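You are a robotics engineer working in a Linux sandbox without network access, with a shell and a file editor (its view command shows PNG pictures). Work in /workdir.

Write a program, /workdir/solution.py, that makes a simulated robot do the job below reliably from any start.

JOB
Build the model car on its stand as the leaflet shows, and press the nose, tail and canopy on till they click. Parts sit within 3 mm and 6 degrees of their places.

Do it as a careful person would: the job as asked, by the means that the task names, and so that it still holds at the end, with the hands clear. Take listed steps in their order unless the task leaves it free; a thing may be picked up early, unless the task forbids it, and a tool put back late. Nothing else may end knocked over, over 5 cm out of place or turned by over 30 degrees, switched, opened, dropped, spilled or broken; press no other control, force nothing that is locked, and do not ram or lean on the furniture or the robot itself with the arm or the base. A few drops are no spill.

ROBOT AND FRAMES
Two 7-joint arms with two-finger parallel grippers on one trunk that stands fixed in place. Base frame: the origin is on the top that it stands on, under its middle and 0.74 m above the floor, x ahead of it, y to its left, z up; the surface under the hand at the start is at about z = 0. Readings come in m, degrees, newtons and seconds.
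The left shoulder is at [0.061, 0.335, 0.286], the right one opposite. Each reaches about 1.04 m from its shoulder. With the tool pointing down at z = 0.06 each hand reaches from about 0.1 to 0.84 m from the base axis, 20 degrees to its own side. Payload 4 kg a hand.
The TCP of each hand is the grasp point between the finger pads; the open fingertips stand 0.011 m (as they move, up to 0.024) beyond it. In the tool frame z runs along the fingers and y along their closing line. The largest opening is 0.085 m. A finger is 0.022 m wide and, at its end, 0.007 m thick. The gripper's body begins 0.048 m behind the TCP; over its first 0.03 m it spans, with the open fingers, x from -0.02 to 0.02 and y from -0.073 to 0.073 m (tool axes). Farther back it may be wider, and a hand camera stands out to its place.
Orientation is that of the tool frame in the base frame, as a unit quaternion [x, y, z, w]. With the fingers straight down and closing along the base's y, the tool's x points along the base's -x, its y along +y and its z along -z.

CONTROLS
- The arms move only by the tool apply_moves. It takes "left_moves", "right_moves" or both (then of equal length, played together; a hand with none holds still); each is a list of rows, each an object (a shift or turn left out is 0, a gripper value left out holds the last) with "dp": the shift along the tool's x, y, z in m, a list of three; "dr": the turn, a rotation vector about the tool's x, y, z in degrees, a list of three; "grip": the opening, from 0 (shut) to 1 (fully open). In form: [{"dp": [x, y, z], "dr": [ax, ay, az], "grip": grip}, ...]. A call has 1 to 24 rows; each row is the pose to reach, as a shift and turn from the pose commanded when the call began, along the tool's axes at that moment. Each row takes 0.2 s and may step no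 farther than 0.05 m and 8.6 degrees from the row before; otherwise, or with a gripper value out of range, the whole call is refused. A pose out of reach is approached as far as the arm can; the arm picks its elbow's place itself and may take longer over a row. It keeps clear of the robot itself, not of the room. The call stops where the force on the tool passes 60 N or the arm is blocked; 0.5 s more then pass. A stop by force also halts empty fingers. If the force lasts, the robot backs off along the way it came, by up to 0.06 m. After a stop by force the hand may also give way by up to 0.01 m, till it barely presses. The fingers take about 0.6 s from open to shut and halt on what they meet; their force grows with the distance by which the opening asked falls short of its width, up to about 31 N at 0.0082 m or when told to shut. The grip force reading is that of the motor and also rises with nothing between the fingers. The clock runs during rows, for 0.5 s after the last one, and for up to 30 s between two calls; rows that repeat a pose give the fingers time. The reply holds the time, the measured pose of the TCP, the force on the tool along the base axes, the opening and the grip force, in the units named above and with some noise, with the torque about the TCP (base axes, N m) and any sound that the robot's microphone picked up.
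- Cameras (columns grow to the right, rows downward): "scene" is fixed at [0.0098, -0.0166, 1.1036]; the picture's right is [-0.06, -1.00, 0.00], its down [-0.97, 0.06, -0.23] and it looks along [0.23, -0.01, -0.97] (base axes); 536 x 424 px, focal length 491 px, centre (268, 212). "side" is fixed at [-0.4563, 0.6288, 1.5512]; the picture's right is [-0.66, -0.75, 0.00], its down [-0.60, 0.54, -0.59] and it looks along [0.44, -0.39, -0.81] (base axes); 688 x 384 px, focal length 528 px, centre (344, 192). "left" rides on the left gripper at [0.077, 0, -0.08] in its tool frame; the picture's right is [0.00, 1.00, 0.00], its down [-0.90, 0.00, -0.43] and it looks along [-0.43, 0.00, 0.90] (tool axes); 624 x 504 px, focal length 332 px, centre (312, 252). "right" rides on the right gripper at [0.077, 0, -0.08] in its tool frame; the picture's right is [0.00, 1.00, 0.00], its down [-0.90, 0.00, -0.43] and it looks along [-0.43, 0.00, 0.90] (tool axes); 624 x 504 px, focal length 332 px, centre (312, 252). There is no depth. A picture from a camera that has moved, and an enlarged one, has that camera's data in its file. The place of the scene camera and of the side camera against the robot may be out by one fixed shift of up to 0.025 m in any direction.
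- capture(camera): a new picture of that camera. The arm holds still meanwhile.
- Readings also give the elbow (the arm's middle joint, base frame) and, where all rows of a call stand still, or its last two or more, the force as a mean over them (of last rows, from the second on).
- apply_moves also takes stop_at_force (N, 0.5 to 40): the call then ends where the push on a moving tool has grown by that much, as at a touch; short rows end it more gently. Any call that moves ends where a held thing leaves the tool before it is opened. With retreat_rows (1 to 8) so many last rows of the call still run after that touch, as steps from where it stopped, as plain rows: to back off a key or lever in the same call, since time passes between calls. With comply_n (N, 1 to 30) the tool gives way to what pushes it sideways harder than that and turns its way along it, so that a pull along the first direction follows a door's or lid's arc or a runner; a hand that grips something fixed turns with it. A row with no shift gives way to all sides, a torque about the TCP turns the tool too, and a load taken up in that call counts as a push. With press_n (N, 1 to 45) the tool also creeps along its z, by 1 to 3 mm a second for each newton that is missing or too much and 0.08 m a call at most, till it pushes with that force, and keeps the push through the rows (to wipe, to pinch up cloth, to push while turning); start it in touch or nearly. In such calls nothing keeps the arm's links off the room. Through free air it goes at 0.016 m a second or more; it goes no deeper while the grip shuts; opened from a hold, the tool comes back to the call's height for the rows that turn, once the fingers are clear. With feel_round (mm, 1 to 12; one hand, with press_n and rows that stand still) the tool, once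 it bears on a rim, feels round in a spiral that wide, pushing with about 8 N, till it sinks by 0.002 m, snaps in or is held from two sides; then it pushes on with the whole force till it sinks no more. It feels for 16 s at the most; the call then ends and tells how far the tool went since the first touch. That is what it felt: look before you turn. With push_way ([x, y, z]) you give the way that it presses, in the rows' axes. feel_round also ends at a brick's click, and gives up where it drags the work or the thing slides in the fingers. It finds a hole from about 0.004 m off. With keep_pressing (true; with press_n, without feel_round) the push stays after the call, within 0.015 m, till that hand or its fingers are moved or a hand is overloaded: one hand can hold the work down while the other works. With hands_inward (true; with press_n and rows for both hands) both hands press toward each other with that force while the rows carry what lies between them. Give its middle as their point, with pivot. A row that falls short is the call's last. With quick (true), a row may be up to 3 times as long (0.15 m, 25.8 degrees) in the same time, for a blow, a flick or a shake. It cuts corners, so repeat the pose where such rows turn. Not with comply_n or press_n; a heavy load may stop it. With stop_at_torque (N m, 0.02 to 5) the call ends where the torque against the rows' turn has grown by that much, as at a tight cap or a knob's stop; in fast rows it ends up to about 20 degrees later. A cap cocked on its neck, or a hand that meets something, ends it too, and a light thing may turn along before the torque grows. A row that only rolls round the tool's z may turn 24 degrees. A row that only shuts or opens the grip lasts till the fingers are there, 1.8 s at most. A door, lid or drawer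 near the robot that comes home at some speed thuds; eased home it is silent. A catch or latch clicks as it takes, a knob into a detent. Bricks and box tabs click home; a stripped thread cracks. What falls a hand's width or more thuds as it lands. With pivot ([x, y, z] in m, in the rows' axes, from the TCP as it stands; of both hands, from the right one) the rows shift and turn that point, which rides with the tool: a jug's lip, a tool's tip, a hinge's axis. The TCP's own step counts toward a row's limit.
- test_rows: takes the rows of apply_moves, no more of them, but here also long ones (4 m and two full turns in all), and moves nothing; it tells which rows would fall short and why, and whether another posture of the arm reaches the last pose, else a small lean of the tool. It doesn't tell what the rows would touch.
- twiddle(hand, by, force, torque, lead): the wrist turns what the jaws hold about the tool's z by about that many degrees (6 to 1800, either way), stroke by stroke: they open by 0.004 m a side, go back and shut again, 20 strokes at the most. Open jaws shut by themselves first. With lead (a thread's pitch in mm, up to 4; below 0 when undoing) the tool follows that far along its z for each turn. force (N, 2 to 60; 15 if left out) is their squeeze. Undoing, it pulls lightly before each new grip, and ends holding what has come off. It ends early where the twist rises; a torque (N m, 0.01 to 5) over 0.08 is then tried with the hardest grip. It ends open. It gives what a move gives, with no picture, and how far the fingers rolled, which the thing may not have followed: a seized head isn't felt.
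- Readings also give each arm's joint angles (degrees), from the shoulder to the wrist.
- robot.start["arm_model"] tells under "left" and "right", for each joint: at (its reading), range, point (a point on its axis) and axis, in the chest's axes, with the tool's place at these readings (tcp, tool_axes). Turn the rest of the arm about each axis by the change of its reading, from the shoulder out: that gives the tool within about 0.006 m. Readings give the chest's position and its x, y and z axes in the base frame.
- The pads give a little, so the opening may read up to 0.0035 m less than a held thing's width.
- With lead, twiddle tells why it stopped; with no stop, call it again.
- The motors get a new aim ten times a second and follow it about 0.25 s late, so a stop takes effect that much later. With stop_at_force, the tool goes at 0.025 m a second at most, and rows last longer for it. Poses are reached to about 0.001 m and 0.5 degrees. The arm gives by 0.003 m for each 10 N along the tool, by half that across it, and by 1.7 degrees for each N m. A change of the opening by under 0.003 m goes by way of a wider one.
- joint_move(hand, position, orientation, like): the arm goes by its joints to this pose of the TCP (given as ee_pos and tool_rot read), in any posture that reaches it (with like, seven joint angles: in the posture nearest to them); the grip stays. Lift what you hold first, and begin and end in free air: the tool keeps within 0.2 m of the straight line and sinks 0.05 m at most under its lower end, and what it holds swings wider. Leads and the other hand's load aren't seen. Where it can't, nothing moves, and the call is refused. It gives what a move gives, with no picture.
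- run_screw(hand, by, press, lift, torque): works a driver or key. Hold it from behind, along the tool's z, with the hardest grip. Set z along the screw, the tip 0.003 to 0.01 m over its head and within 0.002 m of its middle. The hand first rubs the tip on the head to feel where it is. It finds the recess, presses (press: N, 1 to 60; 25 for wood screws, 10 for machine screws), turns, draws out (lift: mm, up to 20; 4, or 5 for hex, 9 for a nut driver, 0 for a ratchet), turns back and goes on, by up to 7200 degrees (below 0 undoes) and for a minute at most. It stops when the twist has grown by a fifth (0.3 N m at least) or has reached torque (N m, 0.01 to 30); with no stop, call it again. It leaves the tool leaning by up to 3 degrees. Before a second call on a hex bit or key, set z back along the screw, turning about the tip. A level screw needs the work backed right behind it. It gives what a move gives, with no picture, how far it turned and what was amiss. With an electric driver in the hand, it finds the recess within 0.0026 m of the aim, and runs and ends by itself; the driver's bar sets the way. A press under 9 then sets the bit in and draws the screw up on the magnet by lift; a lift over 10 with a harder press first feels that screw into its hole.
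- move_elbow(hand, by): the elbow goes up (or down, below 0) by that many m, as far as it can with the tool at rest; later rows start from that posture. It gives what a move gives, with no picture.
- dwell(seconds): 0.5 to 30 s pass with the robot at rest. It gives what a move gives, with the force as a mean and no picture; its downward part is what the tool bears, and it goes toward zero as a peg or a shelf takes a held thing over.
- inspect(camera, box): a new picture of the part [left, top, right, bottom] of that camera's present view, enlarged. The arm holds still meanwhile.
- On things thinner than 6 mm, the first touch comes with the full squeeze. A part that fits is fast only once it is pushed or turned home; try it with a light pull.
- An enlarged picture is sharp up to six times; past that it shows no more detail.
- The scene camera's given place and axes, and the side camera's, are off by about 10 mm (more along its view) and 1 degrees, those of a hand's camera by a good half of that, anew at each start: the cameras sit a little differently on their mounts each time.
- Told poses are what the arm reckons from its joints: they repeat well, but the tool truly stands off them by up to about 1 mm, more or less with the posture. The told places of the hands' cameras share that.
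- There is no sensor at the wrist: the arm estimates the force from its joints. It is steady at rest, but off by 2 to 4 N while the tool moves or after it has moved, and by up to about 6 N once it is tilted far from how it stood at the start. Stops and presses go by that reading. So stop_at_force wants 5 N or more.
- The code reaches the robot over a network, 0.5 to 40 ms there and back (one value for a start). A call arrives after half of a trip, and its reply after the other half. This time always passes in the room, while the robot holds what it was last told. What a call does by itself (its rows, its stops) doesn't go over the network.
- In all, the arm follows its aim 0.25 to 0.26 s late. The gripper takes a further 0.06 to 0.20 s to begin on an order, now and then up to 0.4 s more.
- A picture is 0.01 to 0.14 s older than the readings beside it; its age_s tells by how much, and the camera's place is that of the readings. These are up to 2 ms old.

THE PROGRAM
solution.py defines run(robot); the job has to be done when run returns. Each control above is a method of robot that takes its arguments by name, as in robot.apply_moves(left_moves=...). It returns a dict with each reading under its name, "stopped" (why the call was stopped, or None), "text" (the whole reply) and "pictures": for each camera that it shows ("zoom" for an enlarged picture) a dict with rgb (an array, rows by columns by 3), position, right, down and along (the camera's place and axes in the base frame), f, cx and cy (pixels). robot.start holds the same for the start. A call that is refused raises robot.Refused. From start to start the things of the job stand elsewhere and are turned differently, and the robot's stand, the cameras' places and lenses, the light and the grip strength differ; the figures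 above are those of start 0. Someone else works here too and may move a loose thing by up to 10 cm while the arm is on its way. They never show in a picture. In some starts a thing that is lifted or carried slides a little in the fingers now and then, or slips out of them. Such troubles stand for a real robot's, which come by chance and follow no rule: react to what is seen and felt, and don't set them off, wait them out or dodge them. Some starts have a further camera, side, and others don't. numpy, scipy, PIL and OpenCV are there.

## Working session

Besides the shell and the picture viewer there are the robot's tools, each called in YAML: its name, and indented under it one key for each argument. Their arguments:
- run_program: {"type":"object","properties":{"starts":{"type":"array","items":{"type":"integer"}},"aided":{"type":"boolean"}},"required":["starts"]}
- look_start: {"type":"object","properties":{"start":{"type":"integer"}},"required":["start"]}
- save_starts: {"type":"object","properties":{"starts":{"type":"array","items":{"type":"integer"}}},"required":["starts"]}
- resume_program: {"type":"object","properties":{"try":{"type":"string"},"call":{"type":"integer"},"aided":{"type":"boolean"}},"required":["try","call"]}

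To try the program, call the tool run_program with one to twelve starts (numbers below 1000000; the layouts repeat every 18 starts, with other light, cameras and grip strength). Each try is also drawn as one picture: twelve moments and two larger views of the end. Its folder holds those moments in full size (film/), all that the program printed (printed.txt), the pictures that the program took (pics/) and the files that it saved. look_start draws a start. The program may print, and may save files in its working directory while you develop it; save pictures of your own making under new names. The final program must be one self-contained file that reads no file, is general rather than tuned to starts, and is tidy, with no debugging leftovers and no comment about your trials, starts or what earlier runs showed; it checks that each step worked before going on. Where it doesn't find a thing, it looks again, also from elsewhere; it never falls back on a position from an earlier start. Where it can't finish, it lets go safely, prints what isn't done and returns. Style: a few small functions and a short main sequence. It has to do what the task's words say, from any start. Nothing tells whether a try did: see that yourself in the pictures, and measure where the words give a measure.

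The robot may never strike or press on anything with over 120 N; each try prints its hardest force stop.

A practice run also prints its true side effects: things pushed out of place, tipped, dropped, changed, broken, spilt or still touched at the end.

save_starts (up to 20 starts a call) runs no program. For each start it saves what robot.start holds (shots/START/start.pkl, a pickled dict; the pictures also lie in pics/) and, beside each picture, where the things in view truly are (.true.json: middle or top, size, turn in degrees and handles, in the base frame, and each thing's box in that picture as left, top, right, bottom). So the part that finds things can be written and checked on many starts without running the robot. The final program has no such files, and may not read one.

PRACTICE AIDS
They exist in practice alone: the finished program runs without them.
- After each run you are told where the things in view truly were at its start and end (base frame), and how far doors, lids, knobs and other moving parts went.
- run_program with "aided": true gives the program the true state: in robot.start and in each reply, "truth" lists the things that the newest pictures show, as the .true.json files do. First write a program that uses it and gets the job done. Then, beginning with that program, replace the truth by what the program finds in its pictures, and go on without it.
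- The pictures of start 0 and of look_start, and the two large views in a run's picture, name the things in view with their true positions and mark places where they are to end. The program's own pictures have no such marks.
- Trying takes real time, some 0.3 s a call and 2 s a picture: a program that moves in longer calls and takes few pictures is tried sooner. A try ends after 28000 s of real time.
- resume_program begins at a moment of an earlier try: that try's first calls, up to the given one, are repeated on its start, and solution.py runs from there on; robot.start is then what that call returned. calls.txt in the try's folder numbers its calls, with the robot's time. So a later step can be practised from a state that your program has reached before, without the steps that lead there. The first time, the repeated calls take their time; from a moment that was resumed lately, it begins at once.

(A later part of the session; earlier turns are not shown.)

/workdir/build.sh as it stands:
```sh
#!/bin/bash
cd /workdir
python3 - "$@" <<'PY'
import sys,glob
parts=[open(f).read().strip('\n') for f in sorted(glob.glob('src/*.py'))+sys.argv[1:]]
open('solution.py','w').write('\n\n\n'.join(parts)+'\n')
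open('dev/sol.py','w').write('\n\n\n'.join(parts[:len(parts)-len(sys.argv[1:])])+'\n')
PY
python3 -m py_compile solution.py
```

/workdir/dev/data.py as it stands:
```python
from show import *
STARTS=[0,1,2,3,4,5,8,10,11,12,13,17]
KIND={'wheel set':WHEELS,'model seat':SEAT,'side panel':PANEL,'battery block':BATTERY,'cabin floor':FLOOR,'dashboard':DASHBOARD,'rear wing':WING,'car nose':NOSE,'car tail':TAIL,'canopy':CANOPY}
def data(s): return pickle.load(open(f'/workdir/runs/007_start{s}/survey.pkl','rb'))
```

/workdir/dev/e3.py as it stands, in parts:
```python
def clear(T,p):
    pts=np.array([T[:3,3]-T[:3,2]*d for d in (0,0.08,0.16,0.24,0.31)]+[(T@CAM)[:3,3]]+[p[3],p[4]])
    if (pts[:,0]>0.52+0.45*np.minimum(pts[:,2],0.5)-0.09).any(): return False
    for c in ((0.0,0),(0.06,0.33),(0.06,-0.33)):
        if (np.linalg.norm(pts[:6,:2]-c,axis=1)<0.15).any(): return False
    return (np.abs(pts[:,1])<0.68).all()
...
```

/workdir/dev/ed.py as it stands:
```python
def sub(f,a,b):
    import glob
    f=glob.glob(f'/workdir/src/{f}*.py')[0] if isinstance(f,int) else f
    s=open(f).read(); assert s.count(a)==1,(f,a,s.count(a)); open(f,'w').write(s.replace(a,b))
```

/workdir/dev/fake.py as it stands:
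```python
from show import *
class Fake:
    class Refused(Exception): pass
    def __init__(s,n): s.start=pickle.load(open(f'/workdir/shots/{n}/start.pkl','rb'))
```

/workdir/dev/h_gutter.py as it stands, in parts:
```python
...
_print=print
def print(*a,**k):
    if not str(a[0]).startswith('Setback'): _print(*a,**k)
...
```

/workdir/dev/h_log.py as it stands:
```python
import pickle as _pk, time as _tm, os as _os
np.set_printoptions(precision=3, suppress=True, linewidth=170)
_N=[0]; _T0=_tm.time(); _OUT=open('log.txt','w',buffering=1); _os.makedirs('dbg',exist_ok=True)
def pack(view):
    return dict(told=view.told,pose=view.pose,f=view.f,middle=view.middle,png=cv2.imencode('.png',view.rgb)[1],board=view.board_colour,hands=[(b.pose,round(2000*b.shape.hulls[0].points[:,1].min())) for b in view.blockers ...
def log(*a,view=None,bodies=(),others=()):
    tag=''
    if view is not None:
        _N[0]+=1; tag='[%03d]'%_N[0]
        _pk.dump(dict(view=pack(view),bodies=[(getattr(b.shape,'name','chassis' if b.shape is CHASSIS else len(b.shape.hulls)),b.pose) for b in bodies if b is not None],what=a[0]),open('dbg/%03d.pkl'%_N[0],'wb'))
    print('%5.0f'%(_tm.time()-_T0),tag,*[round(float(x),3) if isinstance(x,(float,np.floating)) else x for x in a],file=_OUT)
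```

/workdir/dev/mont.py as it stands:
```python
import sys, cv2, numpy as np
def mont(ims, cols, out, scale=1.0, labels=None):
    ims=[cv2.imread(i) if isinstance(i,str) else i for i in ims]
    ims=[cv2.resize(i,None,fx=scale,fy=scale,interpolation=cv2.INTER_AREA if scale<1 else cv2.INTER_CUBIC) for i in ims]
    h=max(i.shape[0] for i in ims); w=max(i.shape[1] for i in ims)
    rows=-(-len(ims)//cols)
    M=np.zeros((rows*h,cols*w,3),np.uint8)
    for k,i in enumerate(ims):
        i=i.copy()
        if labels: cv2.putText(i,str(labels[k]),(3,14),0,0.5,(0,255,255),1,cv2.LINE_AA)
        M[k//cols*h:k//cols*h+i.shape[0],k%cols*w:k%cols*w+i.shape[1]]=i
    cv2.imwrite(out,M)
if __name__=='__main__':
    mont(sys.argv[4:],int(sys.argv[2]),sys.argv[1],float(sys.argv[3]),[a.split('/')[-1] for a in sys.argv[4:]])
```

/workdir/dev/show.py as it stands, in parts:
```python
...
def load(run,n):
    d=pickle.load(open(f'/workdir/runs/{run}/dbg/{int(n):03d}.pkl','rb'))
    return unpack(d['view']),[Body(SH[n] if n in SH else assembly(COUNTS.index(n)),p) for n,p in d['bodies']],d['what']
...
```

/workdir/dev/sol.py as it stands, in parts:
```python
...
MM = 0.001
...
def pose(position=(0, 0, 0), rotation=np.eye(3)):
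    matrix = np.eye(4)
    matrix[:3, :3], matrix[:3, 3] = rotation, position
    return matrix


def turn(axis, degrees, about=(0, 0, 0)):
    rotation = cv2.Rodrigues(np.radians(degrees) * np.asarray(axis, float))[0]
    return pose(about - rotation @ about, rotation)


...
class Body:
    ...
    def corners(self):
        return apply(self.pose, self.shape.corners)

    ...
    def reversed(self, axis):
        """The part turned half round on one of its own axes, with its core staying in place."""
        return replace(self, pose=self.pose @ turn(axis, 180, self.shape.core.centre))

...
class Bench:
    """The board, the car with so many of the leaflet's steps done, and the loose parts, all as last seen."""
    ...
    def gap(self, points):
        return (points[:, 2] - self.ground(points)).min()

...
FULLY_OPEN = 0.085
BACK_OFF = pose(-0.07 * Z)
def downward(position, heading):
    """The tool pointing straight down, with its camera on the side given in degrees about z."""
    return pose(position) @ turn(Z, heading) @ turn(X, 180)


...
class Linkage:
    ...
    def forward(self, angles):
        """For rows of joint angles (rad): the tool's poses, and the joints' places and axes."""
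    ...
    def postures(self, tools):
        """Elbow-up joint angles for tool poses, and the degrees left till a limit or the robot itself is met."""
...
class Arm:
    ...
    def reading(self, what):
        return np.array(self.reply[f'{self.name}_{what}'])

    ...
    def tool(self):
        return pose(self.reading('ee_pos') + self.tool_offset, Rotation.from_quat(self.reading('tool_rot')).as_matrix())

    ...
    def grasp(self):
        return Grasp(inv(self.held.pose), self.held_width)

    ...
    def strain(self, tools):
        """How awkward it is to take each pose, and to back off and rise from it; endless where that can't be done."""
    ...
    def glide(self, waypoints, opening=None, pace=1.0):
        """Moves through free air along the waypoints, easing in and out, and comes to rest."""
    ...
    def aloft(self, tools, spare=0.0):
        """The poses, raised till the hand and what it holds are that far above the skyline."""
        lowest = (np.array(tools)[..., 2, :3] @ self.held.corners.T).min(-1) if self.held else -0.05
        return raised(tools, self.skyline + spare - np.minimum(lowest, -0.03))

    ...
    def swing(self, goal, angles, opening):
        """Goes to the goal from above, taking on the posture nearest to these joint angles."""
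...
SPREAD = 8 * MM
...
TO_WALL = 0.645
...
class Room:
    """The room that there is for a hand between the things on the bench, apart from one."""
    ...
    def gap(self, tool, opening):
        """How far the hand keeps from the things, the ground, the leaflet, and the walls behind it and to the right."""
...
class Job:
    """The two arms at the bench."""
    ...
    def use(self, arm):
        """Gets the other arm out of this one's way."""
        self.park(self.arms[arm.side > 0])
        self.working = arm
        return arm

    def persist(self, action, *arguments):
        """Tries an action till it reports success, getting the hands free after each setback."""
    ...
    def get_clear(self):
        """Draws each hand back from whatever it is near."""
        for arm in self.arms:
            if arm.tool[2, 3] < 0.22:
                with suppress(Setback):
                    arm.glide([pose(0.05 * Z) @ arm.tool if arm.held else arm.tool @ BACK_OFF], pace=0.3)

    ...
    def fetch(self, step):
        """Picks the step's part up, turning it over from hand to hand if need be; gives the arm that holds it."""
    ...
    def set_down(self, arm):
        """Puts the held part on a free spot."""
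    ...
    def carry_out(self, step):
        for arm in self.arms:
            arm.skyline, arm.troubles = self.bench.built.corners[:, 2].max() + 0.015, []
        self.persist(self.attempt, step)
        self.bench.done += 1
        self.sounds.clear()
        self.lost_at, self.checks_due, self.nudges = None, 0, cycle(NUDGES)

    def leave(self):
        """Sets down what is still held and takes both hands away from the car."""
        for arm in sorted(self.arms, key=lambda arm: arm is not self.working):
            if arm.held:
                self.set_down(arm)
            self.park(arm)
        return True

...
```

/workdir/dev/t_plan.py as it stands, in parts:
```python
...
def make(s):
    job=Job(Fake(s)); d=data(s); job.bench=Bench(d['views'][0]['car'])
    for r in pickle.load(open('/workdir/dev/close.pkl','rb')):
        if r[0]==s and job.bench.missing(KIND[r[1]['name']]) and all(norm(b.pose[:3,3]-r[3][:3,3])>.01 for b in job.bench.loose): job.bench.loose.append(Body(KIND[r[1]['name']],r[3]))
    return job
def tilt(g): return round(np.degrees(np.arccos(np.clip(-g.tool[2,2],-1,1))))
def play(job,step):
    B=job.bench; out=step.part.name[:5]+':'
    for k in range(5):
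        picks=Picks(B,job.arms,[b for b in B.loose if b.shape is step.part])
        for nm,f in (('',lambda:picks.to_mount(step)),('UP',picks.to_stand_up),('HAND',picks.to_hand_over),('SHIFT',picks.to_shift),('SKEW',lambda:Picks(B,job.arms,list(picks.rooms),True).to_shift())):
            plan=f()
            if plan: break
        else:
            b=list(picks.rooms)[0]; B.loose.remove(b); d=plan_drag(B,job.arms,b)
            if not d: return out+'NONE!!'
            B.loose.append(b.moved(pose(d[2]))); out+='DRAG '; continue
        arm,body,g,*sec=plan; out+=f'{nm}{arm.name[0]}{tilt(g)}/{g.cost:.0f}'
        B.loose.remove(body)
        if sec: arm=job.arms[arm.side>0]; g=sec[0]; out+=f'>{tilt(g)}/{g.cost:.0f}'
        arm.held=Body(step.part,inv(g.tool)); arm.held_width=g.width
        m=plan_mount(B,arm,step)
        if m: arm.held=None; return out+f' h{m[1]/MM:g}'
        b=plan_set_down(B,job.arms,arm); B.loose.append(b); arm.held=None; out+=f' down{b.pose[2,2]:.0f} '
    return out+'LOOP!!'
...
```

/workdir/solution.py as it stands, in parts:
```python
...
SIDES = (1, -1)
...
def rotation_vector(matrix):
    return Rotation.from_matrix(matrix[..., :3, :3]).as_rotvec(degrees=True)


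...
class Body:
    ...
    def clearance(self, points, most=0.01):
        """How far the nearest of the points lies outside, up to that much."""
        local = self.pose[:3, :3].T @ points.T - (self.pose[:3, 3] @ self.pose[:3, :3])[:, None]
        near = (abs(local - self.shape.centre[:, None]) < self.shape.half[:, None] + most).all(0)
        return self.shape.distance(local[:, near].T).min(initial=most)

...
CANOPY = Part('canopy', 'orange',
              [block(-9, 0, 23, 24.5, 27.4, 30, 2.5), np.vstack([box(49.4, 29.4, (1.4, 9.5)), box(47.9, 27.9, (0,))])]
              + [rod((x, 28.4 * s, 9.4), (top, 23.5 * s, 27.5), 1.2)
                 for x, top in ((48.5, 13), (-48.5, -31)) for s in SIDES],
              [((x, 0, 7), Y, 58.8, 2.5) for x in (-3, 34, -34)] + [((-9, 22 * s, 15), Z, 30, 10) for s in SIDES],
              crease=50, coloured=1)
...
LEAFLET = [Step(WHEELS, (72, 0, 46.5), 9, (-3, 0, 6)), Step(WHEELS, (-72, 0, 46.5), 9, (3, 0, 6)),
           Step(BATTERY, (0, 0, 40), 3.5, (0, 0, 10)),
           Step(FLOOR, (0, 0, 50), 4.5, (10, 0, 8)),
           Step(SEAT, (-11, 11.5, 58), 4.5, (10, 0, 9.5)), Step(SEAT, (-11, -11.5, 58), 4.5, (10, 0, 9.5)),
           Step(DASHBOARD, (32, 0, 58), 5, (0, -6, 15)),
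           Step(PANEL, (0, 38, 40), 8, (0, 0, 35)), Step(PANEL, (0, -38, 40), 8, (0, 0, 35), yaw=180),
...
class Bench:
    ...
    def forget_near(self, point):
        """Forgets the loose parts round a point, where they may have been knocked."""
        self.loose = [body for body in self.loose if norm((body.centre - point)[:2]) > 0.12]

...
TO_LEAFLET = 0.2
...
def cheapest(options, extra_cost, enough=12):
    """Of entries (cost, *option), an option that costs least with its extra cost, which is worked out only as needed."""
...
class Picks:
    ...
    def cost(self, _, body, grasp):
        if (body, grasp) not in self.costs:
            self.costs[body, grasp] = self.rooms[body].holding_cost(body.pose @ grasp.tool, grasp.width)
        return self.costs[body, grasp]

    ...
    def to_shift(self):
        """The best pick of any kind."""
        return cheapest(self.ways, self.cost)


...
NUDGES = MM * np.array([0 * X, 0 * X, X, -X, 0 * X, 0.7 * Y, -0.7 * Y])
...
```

```bash
cd /workdir && cat > dev/h_elb.py <<'EOF'
def run(robot):
    job=Job(robot); job.bench=Bench(pose((0.305,0.005,0))@turn(Z,-90)); arm=job.use(job.arms[1]); L=arm.linkage; arm.skyline=0.112
    def show(t): print(t,np.round(arm.reading('joint angles')).astype(int),arm.reading('elbow'),round(arm.reply['time_s'],1))
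    def put(T,q=None):
        arm.swing(T,L.postures(T)[0][0] if q is None else q,None)
    def route(goal,xmax=0.35):
        start,end=arm.aloft([arm.aim,goal]); f,l=L.postures([start,end])[0]
        ac=L.forward(np.radians(np.linspace(f,l,12)))[0]; ac[:,2,3]=np.linspace(start[2,3],end[2,3],12)
        ac[:,0,3]=np.minimum(ac[:,0,3],max(start[0,3],end[0,3],xmax))
        return [start,*arm.aloft(ac[1:-1]),end,goal]
    q0=np.array([49.6,21.9,-6,102,2.8,56,-56.5]); T0=L.forward(np.radians(q0)[None])[0][0]
    T1=pose([0.3854,-0.3981,0.1211],Rotation.from_quat([0.667,0.742,0.038,-0.054]).as_matrix())
    P0=downward((0.305,-0.128,0.165),0); P1=downward((0.35,-0.575,0.25),0)
    for name,a,q,b in (('wing',T0,q0,T1),('park',P0,None,P1),('park45',P0,None,downward((0.45,-0.575,0.25),0)),('parklow',P0,None,downward((0.42,-0.575,0.19),0))):
        for mode in ('fast','slow','legs'):
            put(a,q); r=route(b)
            try:
                if mode=='legs':
                    for k in range(0,13,3): arm.glide(r[k:k+3]); show('   ')
                else: arm.glide(r,pace=1 if mode=='fast' else 0.5)
            except Setback as e: print(e)
            show(name+' '+mode)
EOF
./build.sh dev/h_log.py dev/h_elb.py
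```

```text
(no output)
```

run_program:
  starts: [4]
  aided: true

```text
start 4: the program ran to its end; ended at 189 s after 70 calls; force stops 0; side effects: none; picture: runs/044_start4/film.png
truly, at the start (base frame, m): wheel set middle [0.419, 0.253, 0.018], turned -38.0 degrees; model seat middle [0.4, 0.006, 0.027], turned 109.0 degrees; side panel middle [0.322, -0.01, 0.03], turned -19.0 degrees; wheel set middle [0.205, -0.098, 0.03], turned -177.0 degrees; model seat middle [0.32, 0.119, 0.027], turned 146.0 degrees; side panel middle [0.162, -0.406, 0.024], turned 45.0 degrees; battery block middle [0.116, -0.098, 0.005], turned -49.0 degrees; cabin floor middle [0.26, 0.214, 0.018], turned 109.0 degrees; dashboard middle [0.341, 0.2, 0.022], turned 171.0 degrees; rear wing middle [0.444, -0.252, 0.021], turned 103.0 degrees; car nose middle [0.443, -0.578, 0.03], turned -174.0 degrees; car tail middle [0.389, -0.454, 0.033], turned -90.0 degrees; canopy middle [0.28, -0.403, 0.027], turned -120.0 degrees; orange t-shirt middle [0.615, -0.552, 0.044], its own corners (two of the hem, then the upper outer ends) [[0.521, -0.56, 0.003], [0.625, -0.533, 0.002], [0.534, -0.681, 0.012], [0.546, -0.493, 0.001]], the middle of its top edge [0.725, -0.584, 0.004], 12% lying open; car leaflet middle [0.629, -0.202, 0.133], turned -91.0 degrees; chassis stand middle [0.305, -0.195, 0.04], turned -90.0 degrees
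truly, at the end (base frame, m): wheel set middle [0.419, 0.253, 0.018], turned -38.0 degrees; model seat middle [0.4, 0.006, 0.027], turned 109.0 degrees; side panel middle [0.322, -0.01, 0.03], turned -19.0 degrees; wheel set middle [0.205, -0.098, 0.03], turned -177.0 degrees; model seat middle [0.32, 0.119, 0.027], turned 146.0 degrees; side panel middle [0.162, -0.406, 0.024], turned 45.0 degrees; battery block middle [0.116, -0.098, 0.005], turned -49.0 degrees; cabin floor middle [0.26, 0.214, 0.018], turned 109.0 degrees; dashboard middle [0.341, 0.2, 0.022], turned 171.0 degrees; rear wing middle [0.444, -0.252, 0.021], turned 103.0 degrees; car nose middle [0.443, -0.578, 0.03], turned -174.0 degrees; car tail middle [0.389, -0.454, 0.033], turned -90.0 degrees; canopy middle [0.28, -0.403, 0.027], turned -120.0 degrees; orange t-shirt middle [0.615, -0.552, 0.044], its own corners (two of the hem, then the upper outer ends) [[0.521, -0.56, 0.003], [0.625, -0.533, 0.002], [0.534, -0.681, 0.012], [0.546, -0.493, 0.001]], the middle of its top edge [0.725, -0.584, 0.004], 12% lying open; clay billet middle [0.65, 0.705, 0.08], turned -90.0 degrees; coupe board middle [0.345, -0.195, 0.008], turned -90.0 degrees
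wing fast [-62  40 -66 118  38  52  72] [ 0.177 -0.572  0.61 ] 18.0
wing slow [-33  24 -19 120   1  42 111] [ 0.198 -0.425  0.672] 35.9
    [ 34  21  -9 104   2  55 -26] [ 0.188 -0.249  0.678] 50.3
    [ 12  18 -13 112   1  52  19] [ 0.187 -0.309  0.686] 52.4
    [-11  16 -16 117  -1  50  66] [ 0.172 -0.357  0.691] 54.6
    [-33  19 -18 116  -1  49 112] [ 0.168 -0.406  0.685] 56.7
    [-32  23 -18 120   0  42 111] [ 0.197 -0.421  0.673] 58.2
wing legs [-32  23 -18 120   0  42 111] [ 0.197 -0.421  0.673] 58.2
park fast [-18  14  28 103  -7  65  48] [ 0.156 -0.367  0.694] 73.4
park slow [-18  14  28 103  -7  65  48] [ 0.156 -0.368  0.694] 87.5
    [ 28  12   3 120  -1  49 -25] [ 0.139 -0.294  0.698] 97.2
    [ 13   6  10 122  -1  52  -2] [ 0.102 -0.326  0.705] 99.2
    [ -3   6  21 116  -3  58  25] [ 0.107 -0.339  0.704] 101.3
    [-16  14  30 103  -8  65  49] [ 0.158 -0.365  0.693] 103.2
    [-16  14  30 103  -8  65  49] [ 0.158 -0.365  0.694] 104.6
park legs [-16  14  30 103  -8  65  49] [ 0.158 -0.365  0.694] 104.6
park45 fast [-21  24  17  88  -7  70  39] [ 0.217 -0.396  0.67 ] 116.3
park45 slow [-22  23  16  88  -7  69  39] [ 0.215 -0.397  0.671] 130.3
    [ 29  15   4 115  -1  50 -25] [ 0.157 -0.282  0.693] 139.6
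    [ 13  17   8 106  -3  56  -4] [ 0.184 -0.307  0.687] 141.5
    [ -4  17  12 102  -4  61  18] [ 0.185 -0.345  0.687] 143.7
    [-22  24  16  88  -7  70  38] [ 0.217 -0.398  0.67 ] 145.8
    [-22  24  16  88  -7  70  38] [ 0.216 -0.398  0.671] 147.1
park45 legs [-22  24  16  88  -7  70  38] [ 0.216 -0.398  0.671] 147.1
parklow fast [-23  24  16  99  -8  58  42] [ 0.219 -0.405  0.668] 158.2
parklow slow [-24  24  15  99  -8  57  42] [ 0.217 -0.405  0.669] 172.3
    [ 28  15   2 118  -1  48 -25] [ 0.16  -0.283  0.692] 181.9
    [ 11  17   6 113  -2  50  -3] [ 0.181 -0.312  0.688] 183.8
    [ -5  18  13 111  -5  52  21] [ 0.187 -0.348  0.687] 185.9
    [-23  24  16  99  -8  58  42] [ 0.218 -0.404  0.669] 188.1
    [-23  24  16 100  -8  57  42] [ 0.217 -0.404  0.669] 189.4
parklow legs [-23  24  16 100  -8  57  42] [ 0.217 -0.404  0.669] 189.4
```

```bash
cd /workdir && cp dev/final_041.py solution.py; grep -B6 -m1 "wide \[ 0.038 -0.597" runs/039_start9/log.txt | sed -E 's/ +/ /g' | cut -c1-170; grep -B3 -m1 "wide \[ 0.048 -0.55 " runs/034_start6/log.txt | sed -E 's/ +/ /g'| cut -c1-170; grep -B3 -m1 "wide \[ 0.045 -0.588" runs/029_start9/log.txt | sed -E 's/ +/ /g'| cut -c1-170; cd dev; cat > t_elb2.py <<'EOF'
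from t_plan import *
job=make(10); arm=job.arms[1]; L=arm.linkage; arm.skyline=0.112
def track(q,path):
    q=np.radians(q)[None].copy(); worst=0; ymin=0
    for T in path:
        q0=q.copy()
        for _ in range(4):
            r,p,a=L.forward(q)
            e=np.hstack([T[:3,3]-r[0,:3,3],np.radians(rotation_vector(T@inv(r[0])))])
            J=np.concatenate([np.cross(a[0],r[0,:3,3]-p[0]),a[0]],1).T
            q[0]+=(np.linalg.pinv(J)@e)
        worst=max(worst,np.degrees(abs(q-q0).max())); ymin=min(ymin,p[0,3,1])
    r,p,a=L.forward(q)
    return np.degrees(q[0]).round(),p[0,3],round(worst,1)
def route(a,goal,xmax=0.35):
    start,end=arm.aloft([a,goal]); f,l=L.postures([start,end])[0]
    ac=L.forward(np.radians(np.linspace(f,l,24)))[0]; ac[:,2,3]=np.linspace(start[2,3],end[2,3],24)
    ac[:,0,3]=np.minimum(ac[:,0,3],max(start[0,3],end[0,3],xmax))
    return [start,*arm.aloft(ac[1:-1]),end,goal]
for P0 in (downward((0.305,-0.128,0.165),0),downward((0.305,-0.05,0.165),90),downward((0.365,-0.05,0.36),0)@turn(Y,12)):
  for sw in (-60,-40,-20,0,20,40):
    q=L.postures(P0)[0][0]+(0.7*sw*-1*-1,0,-sw,0,0,0,0); q,e,_=track(q,[P0]*3)
    print(q,e,*[track(q,route(P0,downward((x,-0.575,z),0))[1:]) [1:] for x,z in ((0.35,0.25),(0.42,0.2))])
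EOF
OMP_NUM_THREADS=1 python3 t_elb2.py | sed 's/array//g; s/np.float64//g'
```

```text
 887 [158] survey [ 0.332 -0.067 0. ] None
 887 elbow right [ 0.065 -0.303 0.706] [ 0.079 -0.314 0.706]
 888 [159] survey [ 0.332 -0.067 0. ] tail
 925 [160] found tail 0.777 [ 0.332 -0.073 0.096] [-0. -0. 1.]
 927 PLAN tail left 0.893 0.058 [ 0. 0. -1.] 0 889.0
 927 elbow right [ 0.065 -0.303 0.706] [ 0.079 -0.314 0.706]
 933 wide [ 0.038 -0.597 0.611] [ 0.349 -0.575 0.251] [ 0.002 -0.004 -1. ] [ 82.9 -40.3 88.7 104.4 41.3 79.8 -3.2]
 1019 [159] found nose 0.23 [ 0.548 -0.159 0.05 ] [ 0.143 -0.921 0.362]
 1037 [160] found nose 0.297 [0.55 0.037 0.04 ] [-0.899 0.405 0.167]
 1037 elbow right [ 0.067 -0.312 0.706] [ 0.076 -0.322 0.706]
 1042 wide [ 0.048 -0.55 0.644] [ 0.35 -0.525 0.25 ] [ 0.004 0. -1. ] [ 83.9 -32.4 90.9 108.9 33.9 73.5 -3.5]
 1011 [114] mounted seat 0.94 [0.206 0.541 0.072] [-0.003 -0.014 0.121] 0.937 [-0.336 0.817 0.73 ]
 1013 PLAN dashboard left 2.262 0.048 [ 0.501 0. -0.866] 0 627.3
 1013 elbow right [ 0.369 -0.153 0.51 ] [ 0.127 -0.132 0.651]
 1016 wide [ 0.045 -0.588 0.618] [ 0.349 -0.561 0.248] [-0.014 -0.009 -1. ] [-90.8 38.8 -86.9 102.6 40.2 79. -0.3]
[  409.  -396.  -893.  1649. -1094.  1099.  1966.] [-0.09  -0.531  0.624] (([ 0.04 , -0.617,  0.593]), (96.8)) (([ 0.118, -0.649,  0.555]), (103.1))
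[ 58.  13.  23. 122.  -7.  46. -31.] [ 0.117 -0.25   0.695] (([ 0.182, -0.342,  0.688]), (4.8)) (([ 0.24 , -0.369,  0.664]), (3.9))
[ 43.  13.   5. 122.  -2.  45. -37.] [ 0.132 -0.269  0.696] (([ 0.162, -0.361,  0.693]), (4.5)) (([ 0.219, -0.394,  0.67 ]), (3.8))
[ 39.  13.   0. 122.   0.  45. -39.] [ 0.136 -0.274  0.696] (([ 0.157, -0.366,  0.694]), (4.4)) (([ 0.213, -0.402,  0.671]), (3.8))
[ 35.  13.  -5. 122.   2.  45. -41.] [ 0.141 -0.28   0.696] (([ 0.152, -0.372,  0.694]), (4.4)) (([ 0.207, -0.41 ,  0.672]), (3.8))
[ 17.  15. -27. 121.   9.  46. -50.] [ 0.164 -0.305  0.693] (([ 0.129, -0.398,  0.695]), (4.7)) (([ 0.179, -0.452,  0.67 ]), (3.8))
[  40.  106. -709.  248. -662. -168.  104.] [ 0.371 -0.073  0.167] (([ 0.352, -0.631,  0.25 ]), (5.0)) (([ 0.416, -0.536,  0.197]), (5.2))
[ 72.  20.  31. 113. -13.  50.  56.] [ 0.112 -0.19   0.679] (([ 0.219, -0.313,  0.675]), (4.5)) (([ 0.284, -0.324,  0.642]), (3.9))
[ 53.  19.   5. 113.  -2.  48.  44.] [ 0.147 -0.224  0.684] (([ 0.18 , -0.344,  0.689]), (3.0)) (([ 0.246, -0.362,  0.662]), (3.1))
[ 49.  19.   0. 113.   0.  48.  41.] [ 0.155 -0.231  0.684] (([ 0.173, -0.351,  0.691]), (3.0)) (([ 0.239, -0.37 ,  0.665]), (2.9))
[ 44.  19.  -5. 112.   2.  48.  39.] [ 0.163 -0.237  0.683] (([ 0.166, -0.357,  0.692]), (2.8)) (([ 0.231, -0.379,  0.667]), (2.9))
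[ 22.  23. -35. 112.  17.  50.  24.] [ 0.212 -0.275  0.674] (([ 0.132, -0.394,  0.695]), (3.3)) (([ 0.191, -0.433,  0.672]), (2.9))
[-1381.  -280.  -547.    90.   460.  -522.   222.] [0.287 0.017 0.356] (([ 0.443, -0.293,  0.456]), (9.6)) (([ 0.478, -0.32 ,  0.335]), (6.7))
[ 75.   8.  30.  90.   5.  74. -46.] [ 0.082 -0.272  0.702] (([ 0.215, -0.317,  0.677]), (9.3)) (([ 0.26 , -0.347,  0.656]), (6.1))
[ 54.   8.   6.  90.   8.  75. -50.] [ 0.098 -0.287  0.703] (([ 0.181, -0.343,  0.689]), (6.3)) (([ 0.234, -0.376,  0.666]), (5.4))
[ 49.   8.   0.  89.   9.  75. -51.] [ 0.102 -0.29   0.703] (([ 0.173, -0.35 ,  0.691]), (5.9)) (([ 0.227, -0.384,  0.668]), (5.3))
[ 45.   8.  -5.  89.  10.  75. -52.] [ 0.105 -0.293  0.703] (([ 0.167, -0.356,  0.692]), (5.7)) (([ 0.221, -0.392,  0.67 ]), (5.1))
[ 26.  10. -28.  89.  14.  76. -56.] [ 0.122 -0.306  0.701] (([ 0.143, -0.381,  0.695]), (5.1)) (([ 0.193, -0.431,  0.672]), (4.6))
```

```bash
cd /workdir/dev; cat > t_elb3.py <<'EOF'
from t_plan import *
job=make(10); arm=job.arms[1]; L=arm.linkage; arm.skyline=0.09; B=job.bench; B.loose=[]
rng=np.random.default_rng(0)
for sx,sy in ((0.305,0.105),(0.305,0.005),(0.305,-0.045),(0.255,-0.045),(0.305,-0.095)):
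    B.car=B.board=pose((sx,sy,0))@turn(Z,-90); arm.wall=sy-TO_WALL; room=Room(B); res={}
    for kind in ('car','any'):
      out=[];cnt=[0,0]
      for _ in range(150):
        p=(sx+rng.uniform(-.04,.04),sy+rng.uniform(-.1,.1)) if kind=='car' else (sx+rng.uniform(-.06,.15),sy+rng.uniform(-.3,.3))
        a=downward((*p,0.05),rng.uniform(0,360))@turn(Y,rng.choice([0,0,0,20,-20,45]))@BACK_OFF
        b=downward((0.35,sy-.53,0.25),0) if rng.random()<.5 else downward((sx+rng.uniform(-.1,.18),sy-rng.uniform(.2,.45),0.03),rng.uniform(0,360))@BACK_OFF
        if (arm.strain([a,b])>15).any(): continue
        s,e=arm.aloft([a,b],0.05); f,l=L.postures([s,e])[0]; ac,j,_=L.forward(np.radians(np.linspace(f,l,12)))
        el=j[:,3,1]; cnt[0]+=1
        if el[-1]<min(arm.wall+0.33,el[0]-0.02):
            cnt[1]+=1; ac=ac[abs(ac[:,1,3]-sy)<.4]; out.append(min(room.gap(t,FULLY_OPEN) for t in ac))
      print(sx,sy,kind,cnt,np.percentile(out,[0,5,15,50])/MM)
EOF
OMP_NUM_THREADS=1 python3 t_elb3.py; cd ..; grep -c swing runs/04[02]*/log.txt runs/039*/log.txt; grep -c joint_move runs/041*/calls.txt | tr '\n' ' '
```

```text
0.305 0.105 car [100, 100] [10. 10. 10. 10.]
0.305 0.105 any [84, 79] [ 9.282 10.    10.    10.   ]
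0.305 0.005 car [99, 92] [-8.054 10.    10.    10.   ]
0.305 0.005 any [93, 85] [-14.29    7.597  10.     10.   ]
0.305 -0.045 car [89, 61] [10. 10. 10. 10.]
0.305 -0.045 any [93, 62] [-51.259 -33.425  10.     10.   ]
0.255 -0.045 car [79, 57] [ 8.012 10.    10.    10.   ]
0.255 -0.045 any [90, 65] [-86.996 -41.135  -5.925  10.   ]
0.305 -0.095 car [99, 58] [10. 10. 10. 10.]
0.305 -0.095 any [102, 59] [-14.252  -0.561  10.     10.   ]
runs/040_start14/log.txt:2
runs/040_start15/log.txt:6
runs/040_start6/log.txt:1
runs/040_start7/log.txt:0
runs/042_start136/log.txt:2
runs/042_start137/log.txt:0
runs/039_start14/log.txt:3
runs/039_start16/log.txt:2
runs/039_start3/log.txt:4
runs/039_start4/log.txt:0
runs/039_start6/log.txt:1
runs/039_start9/log.txt:2
runs/041_start126/calls.txt:0 runs/041_start127/calls.txt:0 runs/041_start128/calls.txt:6 runs/041_start129/calls.txt:1 runs/041_start130/calls.txt:0 runs/041_start131/calls.txt:0 runs/041_start132/calls.txt:2 runs/041_start133/calls.txt:1 runs/041_start134/calls.txt:0 runs/041_start135/calls.txt:1 runs/041_start136/calls.txt:1 runs/041_start137/calls.txt:0 
```

```bash
cd /workdir/dev && cat > t_gut2.py <<'EOF'
from t_plan import *
job=make(11); B=job.bench; B.done=5
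for run,n,sy,lx in (('040_start6',142,.005,.62),('039_start6',114,.005,.62),('040_start7',119,.005,.634),('040_start14',213,None,None)):
    v,(b,),_=load(run,n); B.loose=[b]
    if sy is None: sy=0.005
    B.car=B.board=pose((0.305,sy,0))@turn(Z,-90); job.arms[1].wall=sy-TO_WALL
    room=Room(B,b); print(run,b.centre,b.pose[:3,2],b.pose[:3,0],room.to_leaflet,b.corners[:,0].min(),b.corners[:,0].max())
    for tl in (room.to_leaflet,0.22,0.23):
      room.to_leaflet=tl
      for askew in (0,1):
        G=b.shape.skewed_grasps if askew else b.shape.grasps
        T=b.pose@[g.tool for g in G]
        S=np.minimum(*[arm.strain(T) for arm in job.arms]); rows=[]
        for g,t,s in zip(G,T,S):
            if s<np.inf:
                gaps=[room.gap(t@pose(-back*Z),o)/MM for back,o in ((0,g.width),(0,g.width+SPREAD),(0.025,g.width+SPREAD),(0.06,FULLY_OPEN))]
                rows.append((min(gaps),s,g.cost,g.width/MM,t[:3,2],t[:3,1],np.round(gaps,1)))
        rows.sort(key=lambda r:-r[0])
        for r in rows[:1]: print('  %.3f'%tl,askew,'  %.1f s%.1f c%.1f w%.0f'%r[:4],*r[4:])
EOF
OMP_NUM_THREADS=1 python3 t_gut2.py; python3 show.py 040_start6 3 0.6 142r 040_start7:119r 040_start14:213r
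```

```text
040_start6 [ 0.512 -0.051  0.01 ] [0.981 0.001 0.195] [ 0.005  1.    -0.03 ] 0.2234349297476892 0.49303496296079935 0.5305708777358351
  0.223 0   -3.2 s0.8 c14.2 w35 [ 0.195 -0.03  -0.98 ] [0.981 0.001 0.195] [-3.2 -3.  10.  10. ]
  0.223 1   -6.9 s0.8 c7.8 w35 [ 0.195 -0.03  -0.98 ] [ 0.965 -0.173  0.197] [-6.9 -6.7 10.  10. ]
  0.220 0   -4.3 s0.8 c14.2 w35 [ 0.195 -0.03  -0.98 ] [0.981 0.001 0.195] [-3.2 -4.3 10.  10. ]
  0.220 1   -7.5 s1.0 c8.2 w35 [ 0.187 -0.288 -0.939] [0.975 0.167 0.143] [-7.5 -7.1  9.3 10. ]
  0.230 0   -3.2 s0.8 c14.2 w35 [ 0.195 -0.03  -0.98 ] [0.981 0.001 0.195] [-3.2 -3.  10.  10. ]
  0.230 1   -3.7 s0.6 c7.5 w35 [ 0.057 -0.03  -0.998] [ 0.998 -0.003  0.057] [-3.7 -2.9 10.  10. ]
039_start6 [ 0.505 -0.031  0.015] [ 0.89  -0.043 -0.454] [ 0.034  0.999 -0.028] 0.21442400399817074 0.48381937062104613 0.5234354479495446
  0.214 0   -19.9 s5.6 c13.9 w16 [ 0.89  -0.044 -0.454] [0.455 0.01  0.89 ] [-12.7 -13.4  -7.2 -19.9]
  0.214 1   -6.9 s2.7 c8.1 w16 [ 0.628 -0.044 -0.777] [ 0.778 -0.009  0.629] [-4.6 -6.9 10.  10. ]
  0.220 0   -19.9 s5.6 c13.9 w16 [ 0.89  -0.044 -0.454] [0.455 0.01  0.89 ] [-12.7 -13.4  -7.2 -19.9]
  0.220 1   -5.0 s1.3 c9.8 w35 [ 0.017  0.431 -0.902] [ 0.966 -0.239 -0.096] [-3.2 -5.   6.7  7.2]
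  0.230 0   -19.9 s5.6 c13.9 w16 [ 0.89  -0.044 -0.454] [0.455 0.01  0.89 ] [-12.7 -13.4  -7.2 -19.9]
  0.230 1   2.7 s0.7 c9.5 w35 [-0.054 -0.026 -0.998] [ 0.998 -0.035 -0.053] [ 2.7  3.5 10.  10. ]
040_start7 [ 0.516 -0.079  0.009] [ 0.502 -0.865 -0.   ] [0.865 0.502 0.   ] 0.22151515868627708 0.49828422220032503 0.5265151588308349
  0.222 0   -11.4 s0.8 c5.9 w7 [-0.057  0.253 -0.966] [ 0.976  0.218 -0.   ] [-10.4 -11.4  -0.8  -4. ]
  0.222 1   -1.1 s1.0 c6.9 w7 [ 0.08   0.281 -0.957] [0.974 0.181 0.134] [ 1.4 -1.1 10.  10. ]
  0.220 0   -12.9 s0.8 c5.9 w7 [-0.057  0.253 -0.966] [ 0.976  0.218 -0.   ] [-12.  -12.9  -2.3  -5.5]
  0.220 1   -1.1 s1.0 c6.9 w7 [ 0.08   0.281 -0.957] [0.974 0.181 0.134] [ 1.4 -1.1 10.  10. ]
  0.230 0   -2.9 s0.8 c5.9 w7 [-0.057  0.253 -0.966] [ 0.976  0.218 -0.   ] [-2.  -2.9  7.7  4.5]
  0.230 1   -1.1 s1.0 c6.9 w7 [ 0.08   0.281 -0.957] [0.974 0.181 0.134] [ 1.4 -1.1 10.  10. ]
040_start14 [0.514 0.001 0.023] [0.697 0.524 0.489] [-0.715  0.459  0.528] 0.22136414370451005 0.4908452244142776 0.5360827729370168
  0.221 0   1.7 s3.3 c5.1 w18 [ 0.269 -0.659 -0.702] [-0.052  0.718 -0.694] [ 2.7  1.7  6.  10. ]
  0.221 1   4.6 s4.7 c5.1 w18 [-0.003 -0.47  -0.883] [-0.053  0.881 -0.469] [ 4.9  4.6 10.  10. ]
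  0.220 0   1.7 s3.3 c5.1 w18 [ 0.269 -0.659 -0.702] [-0.052  0.718 -0.694] [ 2.7  1.7  6.  10. ]
  0.220 1   4.6 s4.7 c5.1 w18 [-0.003 -0.47  -0.883] [-0.053  0.881 -0.469] [ 4.9  4.6 10.  10. ]
  0.230 0   4.5 s3.8 c6.7 w18 [ 0.011 -0.695 -0.719] [-0.052  0.718 -0.694] [ 4.8  4.5  8.7 10. ]
  0.230 1   4.6 s4.7 c5.1 w18 [-0.003 -0.47  -0.883] [-0.053  0.881 -0.469] [ 4.9  4.6 10.  10. ]
```

View /workdir/v/a.png

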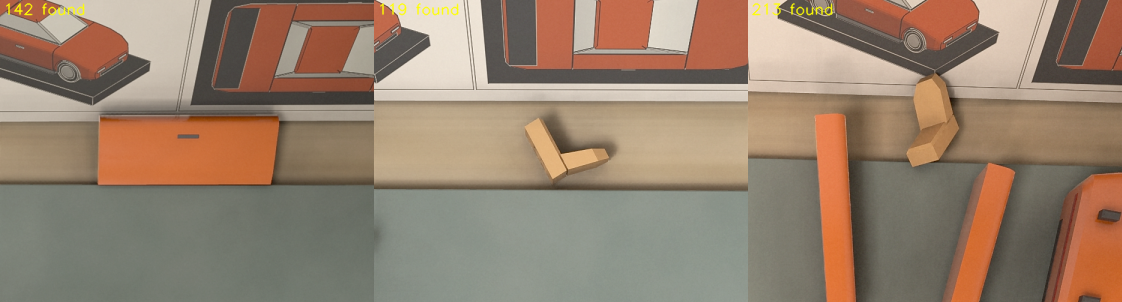

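```bash
cd /workdir && PYTHONPATH=dev python3 - <<'EOF'
from ed import sub
sub(5,"def glide(self, waypoints, opening=None, pace=1.0):","def glide(self, waypoints, opening=None, pace=0.65):")
sub(5,"""        tangled, elbows = np.abs(first - self.reading('joint angles')).max() > 100, joints[:, 3, 1]
        if tangled or elbows[-1] < min(self.wall + 0.25, elbows[0] - 0.02):
""","""        tangled, upper_arm_steep = np.abs(first - self.reading('joint angles')).max() > 100, first[1] < 7
        if tangled or joints[-1, 3, 1] < min(self.wall + (0.33 if upper_arm_steep else 0.25), joints[0, 3, 1] - 0.02):
""")
sub(7,'''between the things on the bench, apart from one."""

    def __init__(self, bench, apart_from=None):''','''between the things on the bench, apart from one. With leeway, it may brush them."""

    def __init__(self, bench, apart_from=None, leeway=0):''')
sub(7,"        self.to_leaflet = np.max(reached, initial=TO_LEAFLET)\n","        self.leeway, self.to_leaflet = leeway, np.max(reached, initial=TO_LEAFLET) + 2 * leeway\n")
sub(7,"""        gap = min(outer, self.bench.gap(corners))
        return gap if gap < 0 else min(gap, *(body.clearance(self.points) for body in hand))
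""","""        gap = min(outer, self.bench.gap(corners)) + self.leeway
        return gap if gap < 0 else min(gap, *(body.clearance(self.points) + self.leeway for body in hand))
""")
sub(7,'''each as (cost, arm, body, grasp)."""

    def __init__(self, bench, arms, bodies, askew=False):''','''each as (cost, arm, body, grasp); with leeway, also askew."""

    def __init__(self, bench, arms, bodies, leeway=0):''')
sub(7,"grasps = self.part.skewed_grasps if askew else self.part.grasps","grasps = self.part.grasps + (self.part.skewed_grasps if leeway else [])")
sub(7,"{body: Room(bench, body) for body in bodies}","{body: Room(bench, body, leeway) for body in bodies}")
sub(7,'''        """The best pick of any kind."""
        return cheapest(self.ways, self.cost)''','''        """A pick of any kind, by preference a roomy one."""
        return cheapest(self.ways, lambda *pick: 4 * self.cost(*pick))''')
sub(8,"bodies, askew=True).to_shift())","bodies, self.leeway).to_shift())")
sub(8,"            self.bench.forget_near(bodies[0].centre)\n","            self.bench.forget_near(bodies[0].centre)\n            self.leeway = min(self.leeway + LEEWAY, 3 * LEEWAY)\n")
sub(8,"ATTEMPTS = 20\n","ATTEMPTS = 20\nLEEWAY = 1.5 * MM\n")
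sub(8,"""        self.working, self.lost_at, self.checks_due, self.nudges = self.arms[0], None, 0, cycle(NUDGES)
""","""        self.working = self.arms[0]
        self.start_afresh()

    def start_afresh(self):
        \"\"\"Forgets what was heard and what went wrong in the last step.\"\"\"
        self.lost_at, self.checks_due, self.nudges, self.leeway = None, 0, cycle(NUDGES), LEEWAY
        self.sounds.clear()
""")
sub(8,"""        self.sounds.clear()
        self.lost_at, self.checks_due, self.nudges = None, 0, cycle(NUDGES)
""","""        self.start_afresh()
""")
sub(2,"""[((x, 0, 7), Y, 58.8, 2.5) for x in (-3, 34, -34)] + [((-9, 22 * s, 15), Z, 30, 10) for s in SIDES],
              crease=50""","""[((x, 0, 7), Y, 58.8, 2.5) for x in (-3, 34, -34)] + [((-9, 22 * s, 15), Z, 30, 10) for s in SIDES]
              + [((-5, 0, 27), Y, 50.4, 3, 10)], crease=50""")
EOF
./build.sh dev/h_log.py; cp dev/final_041.py solution.py; cd dev; sed -i "s/('SKEW',lambda:Picks(B,job.arms,list(picks.rooms),True).to_shift())/*[(f'SKEW{k}',lambda k=k:Picks(B,job.arms,list(picks.rooms),k*LEEWAY).to_shift()) for k in (1,2,3)]/" t_plan.py; cat > t_gut3.py <<'EOF'
from t_plan import *
job=make(11); B=job.bench
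print([(tilt(g),round(g.cost,1)) for g in CANOPY.grasps if abs(g.width-.0504)<1e-4][::2])
for run,n,done in (('040_start6',142,8),('039_start6',114,8),('040_start7',119,5),('040_start14',213,5),*[('042_start137',n,11) for n in (13,131,133,135)]):
    v,(b,),_=load(run,n); B.loose=[b]; B.done=done
    B.car=B.board=pose((0.305,.005,0))@turn(Z,-90); job.arms[1].wall=.005-TO_WALL
    t=time.time(); print(run,n,play(job,LEAFLET[done]),round(time.time()-t))
EOF
OMP_NUM_THREADS=1 python3 t_gut3.py
```

```text
[(75, np.float64(16.2)), (75, np.float64(17.3)), (75, np.float64(18.5)), (75, np.float64(19.3)), (75, np.float64(20.8)), (75, np.float64(22.5)), (60, np.float64(17.3)), (60, np.float64(18.7)), (60, np.float64(20.4)), (60, np.float64(21.2)), (60, np.float64(23.4)), (60, np.float64(28.7)), (45, np.float64(18.3)), (45, np.float64(20.1)), (45, np.float64(22.4)), (45, np.float64(25.5)), (30, np.float64(20.0)), (30, np.float64(22.6)), (15, np.float64(16.7)), (15, np.float64(20.6)), (0, np.float64(16.7)), (0, np.float64(17.3)), (15, np.float64(17.3)), (15, np.float64(19.6)), (30, np.float64(17.9)), (30, np.float64(19.6)), (30, np.float64(21.7)), (45, np.float64(17.1)), (45, np.float64(18.5)), (45, np.float64(20.3)), (45, np.float64(22.8)), (60, np.float64(17.2)), (60, np.float64(17.8)), (60, np.float64(19.4)), (60, np.float64(21.4)), (60, np.float64(24.1)), (75, np.float64(15.9)), (75, np.float64(16.5)), (75, np.float64(17.7)), (75, np.float64(19.3)), (75, np.float64(20.1)), (75, np.float64(23.0))]
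040_start6 142 side :SKEW3l90/14 down0 HANDl90/3>0/2 down1 r0/1 h5 16
039_start6 114 side :SKEW3r114/6 down-0 HANDr90/6>0/2 down1 l0/1 h5 11
040_start7 119 seat:SKEW2r78/7 down0 UPr62/4 down1 r18/1 h0 5
040_start14 213 seat:SHIFTl60/5 down0 UPl45/7 down1 r18/1 h0 3
042_start137 13 canop:SKEW1l47/9 down1 l0/2 h4 5
042_start137 131 canop:SKEW3l16/6 down1 l0/2 h4 2
042_start137 133 canop:DRAG UPl30/16 h5 3
042_start137 135 canop:DRAG UPl60/17 down1 r0/2 h4 3
```

```bash
cd /workdir; cat > dev/h_roof.py <<'EOF'
_S = int(_os.getcwd().rsplit('start', 1)[1])
if _S not in (6,7):
    Job.carry_out=_carry; Job.mount=_mount
ATTEMPTS=14
_run=run
def run(robot):
    if _S not in (1,11): return _run(robot)
    job=Job(robot)
    for arm in reversed(job.arms): job.persist(job.get_ready, arm)
    step=LEAFLET[11]; G=CANOPY.grasps; roof=[g for g in G if abs(g.width-.0504)<1e-4]
    def once():
        arm=job.fetch(step); _print('held',arm.name,arm.opening,arm.grasp.tool[:3,2]); job.set_down(arm); return True
    if _S==1:
        for t in (0,30,45,60,15):
            CANOPY.grasps=[g for g in roof if abs(np.degrees(np.arccos(-g.tool[2,2]*.99999))-t)<3]
            try: once()
            except Setback as e: _print(t,e); job.get_clear()
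        CANOPY.grasps=roof
        for step in LEAFLET: job.carry_out(step)
    else:
        job.persist(once)
    job.leave()
EOF
./build.sh dev/h_log.py dev/h_gutter.py dev/h_roof.py
```

```text
(no output)
```

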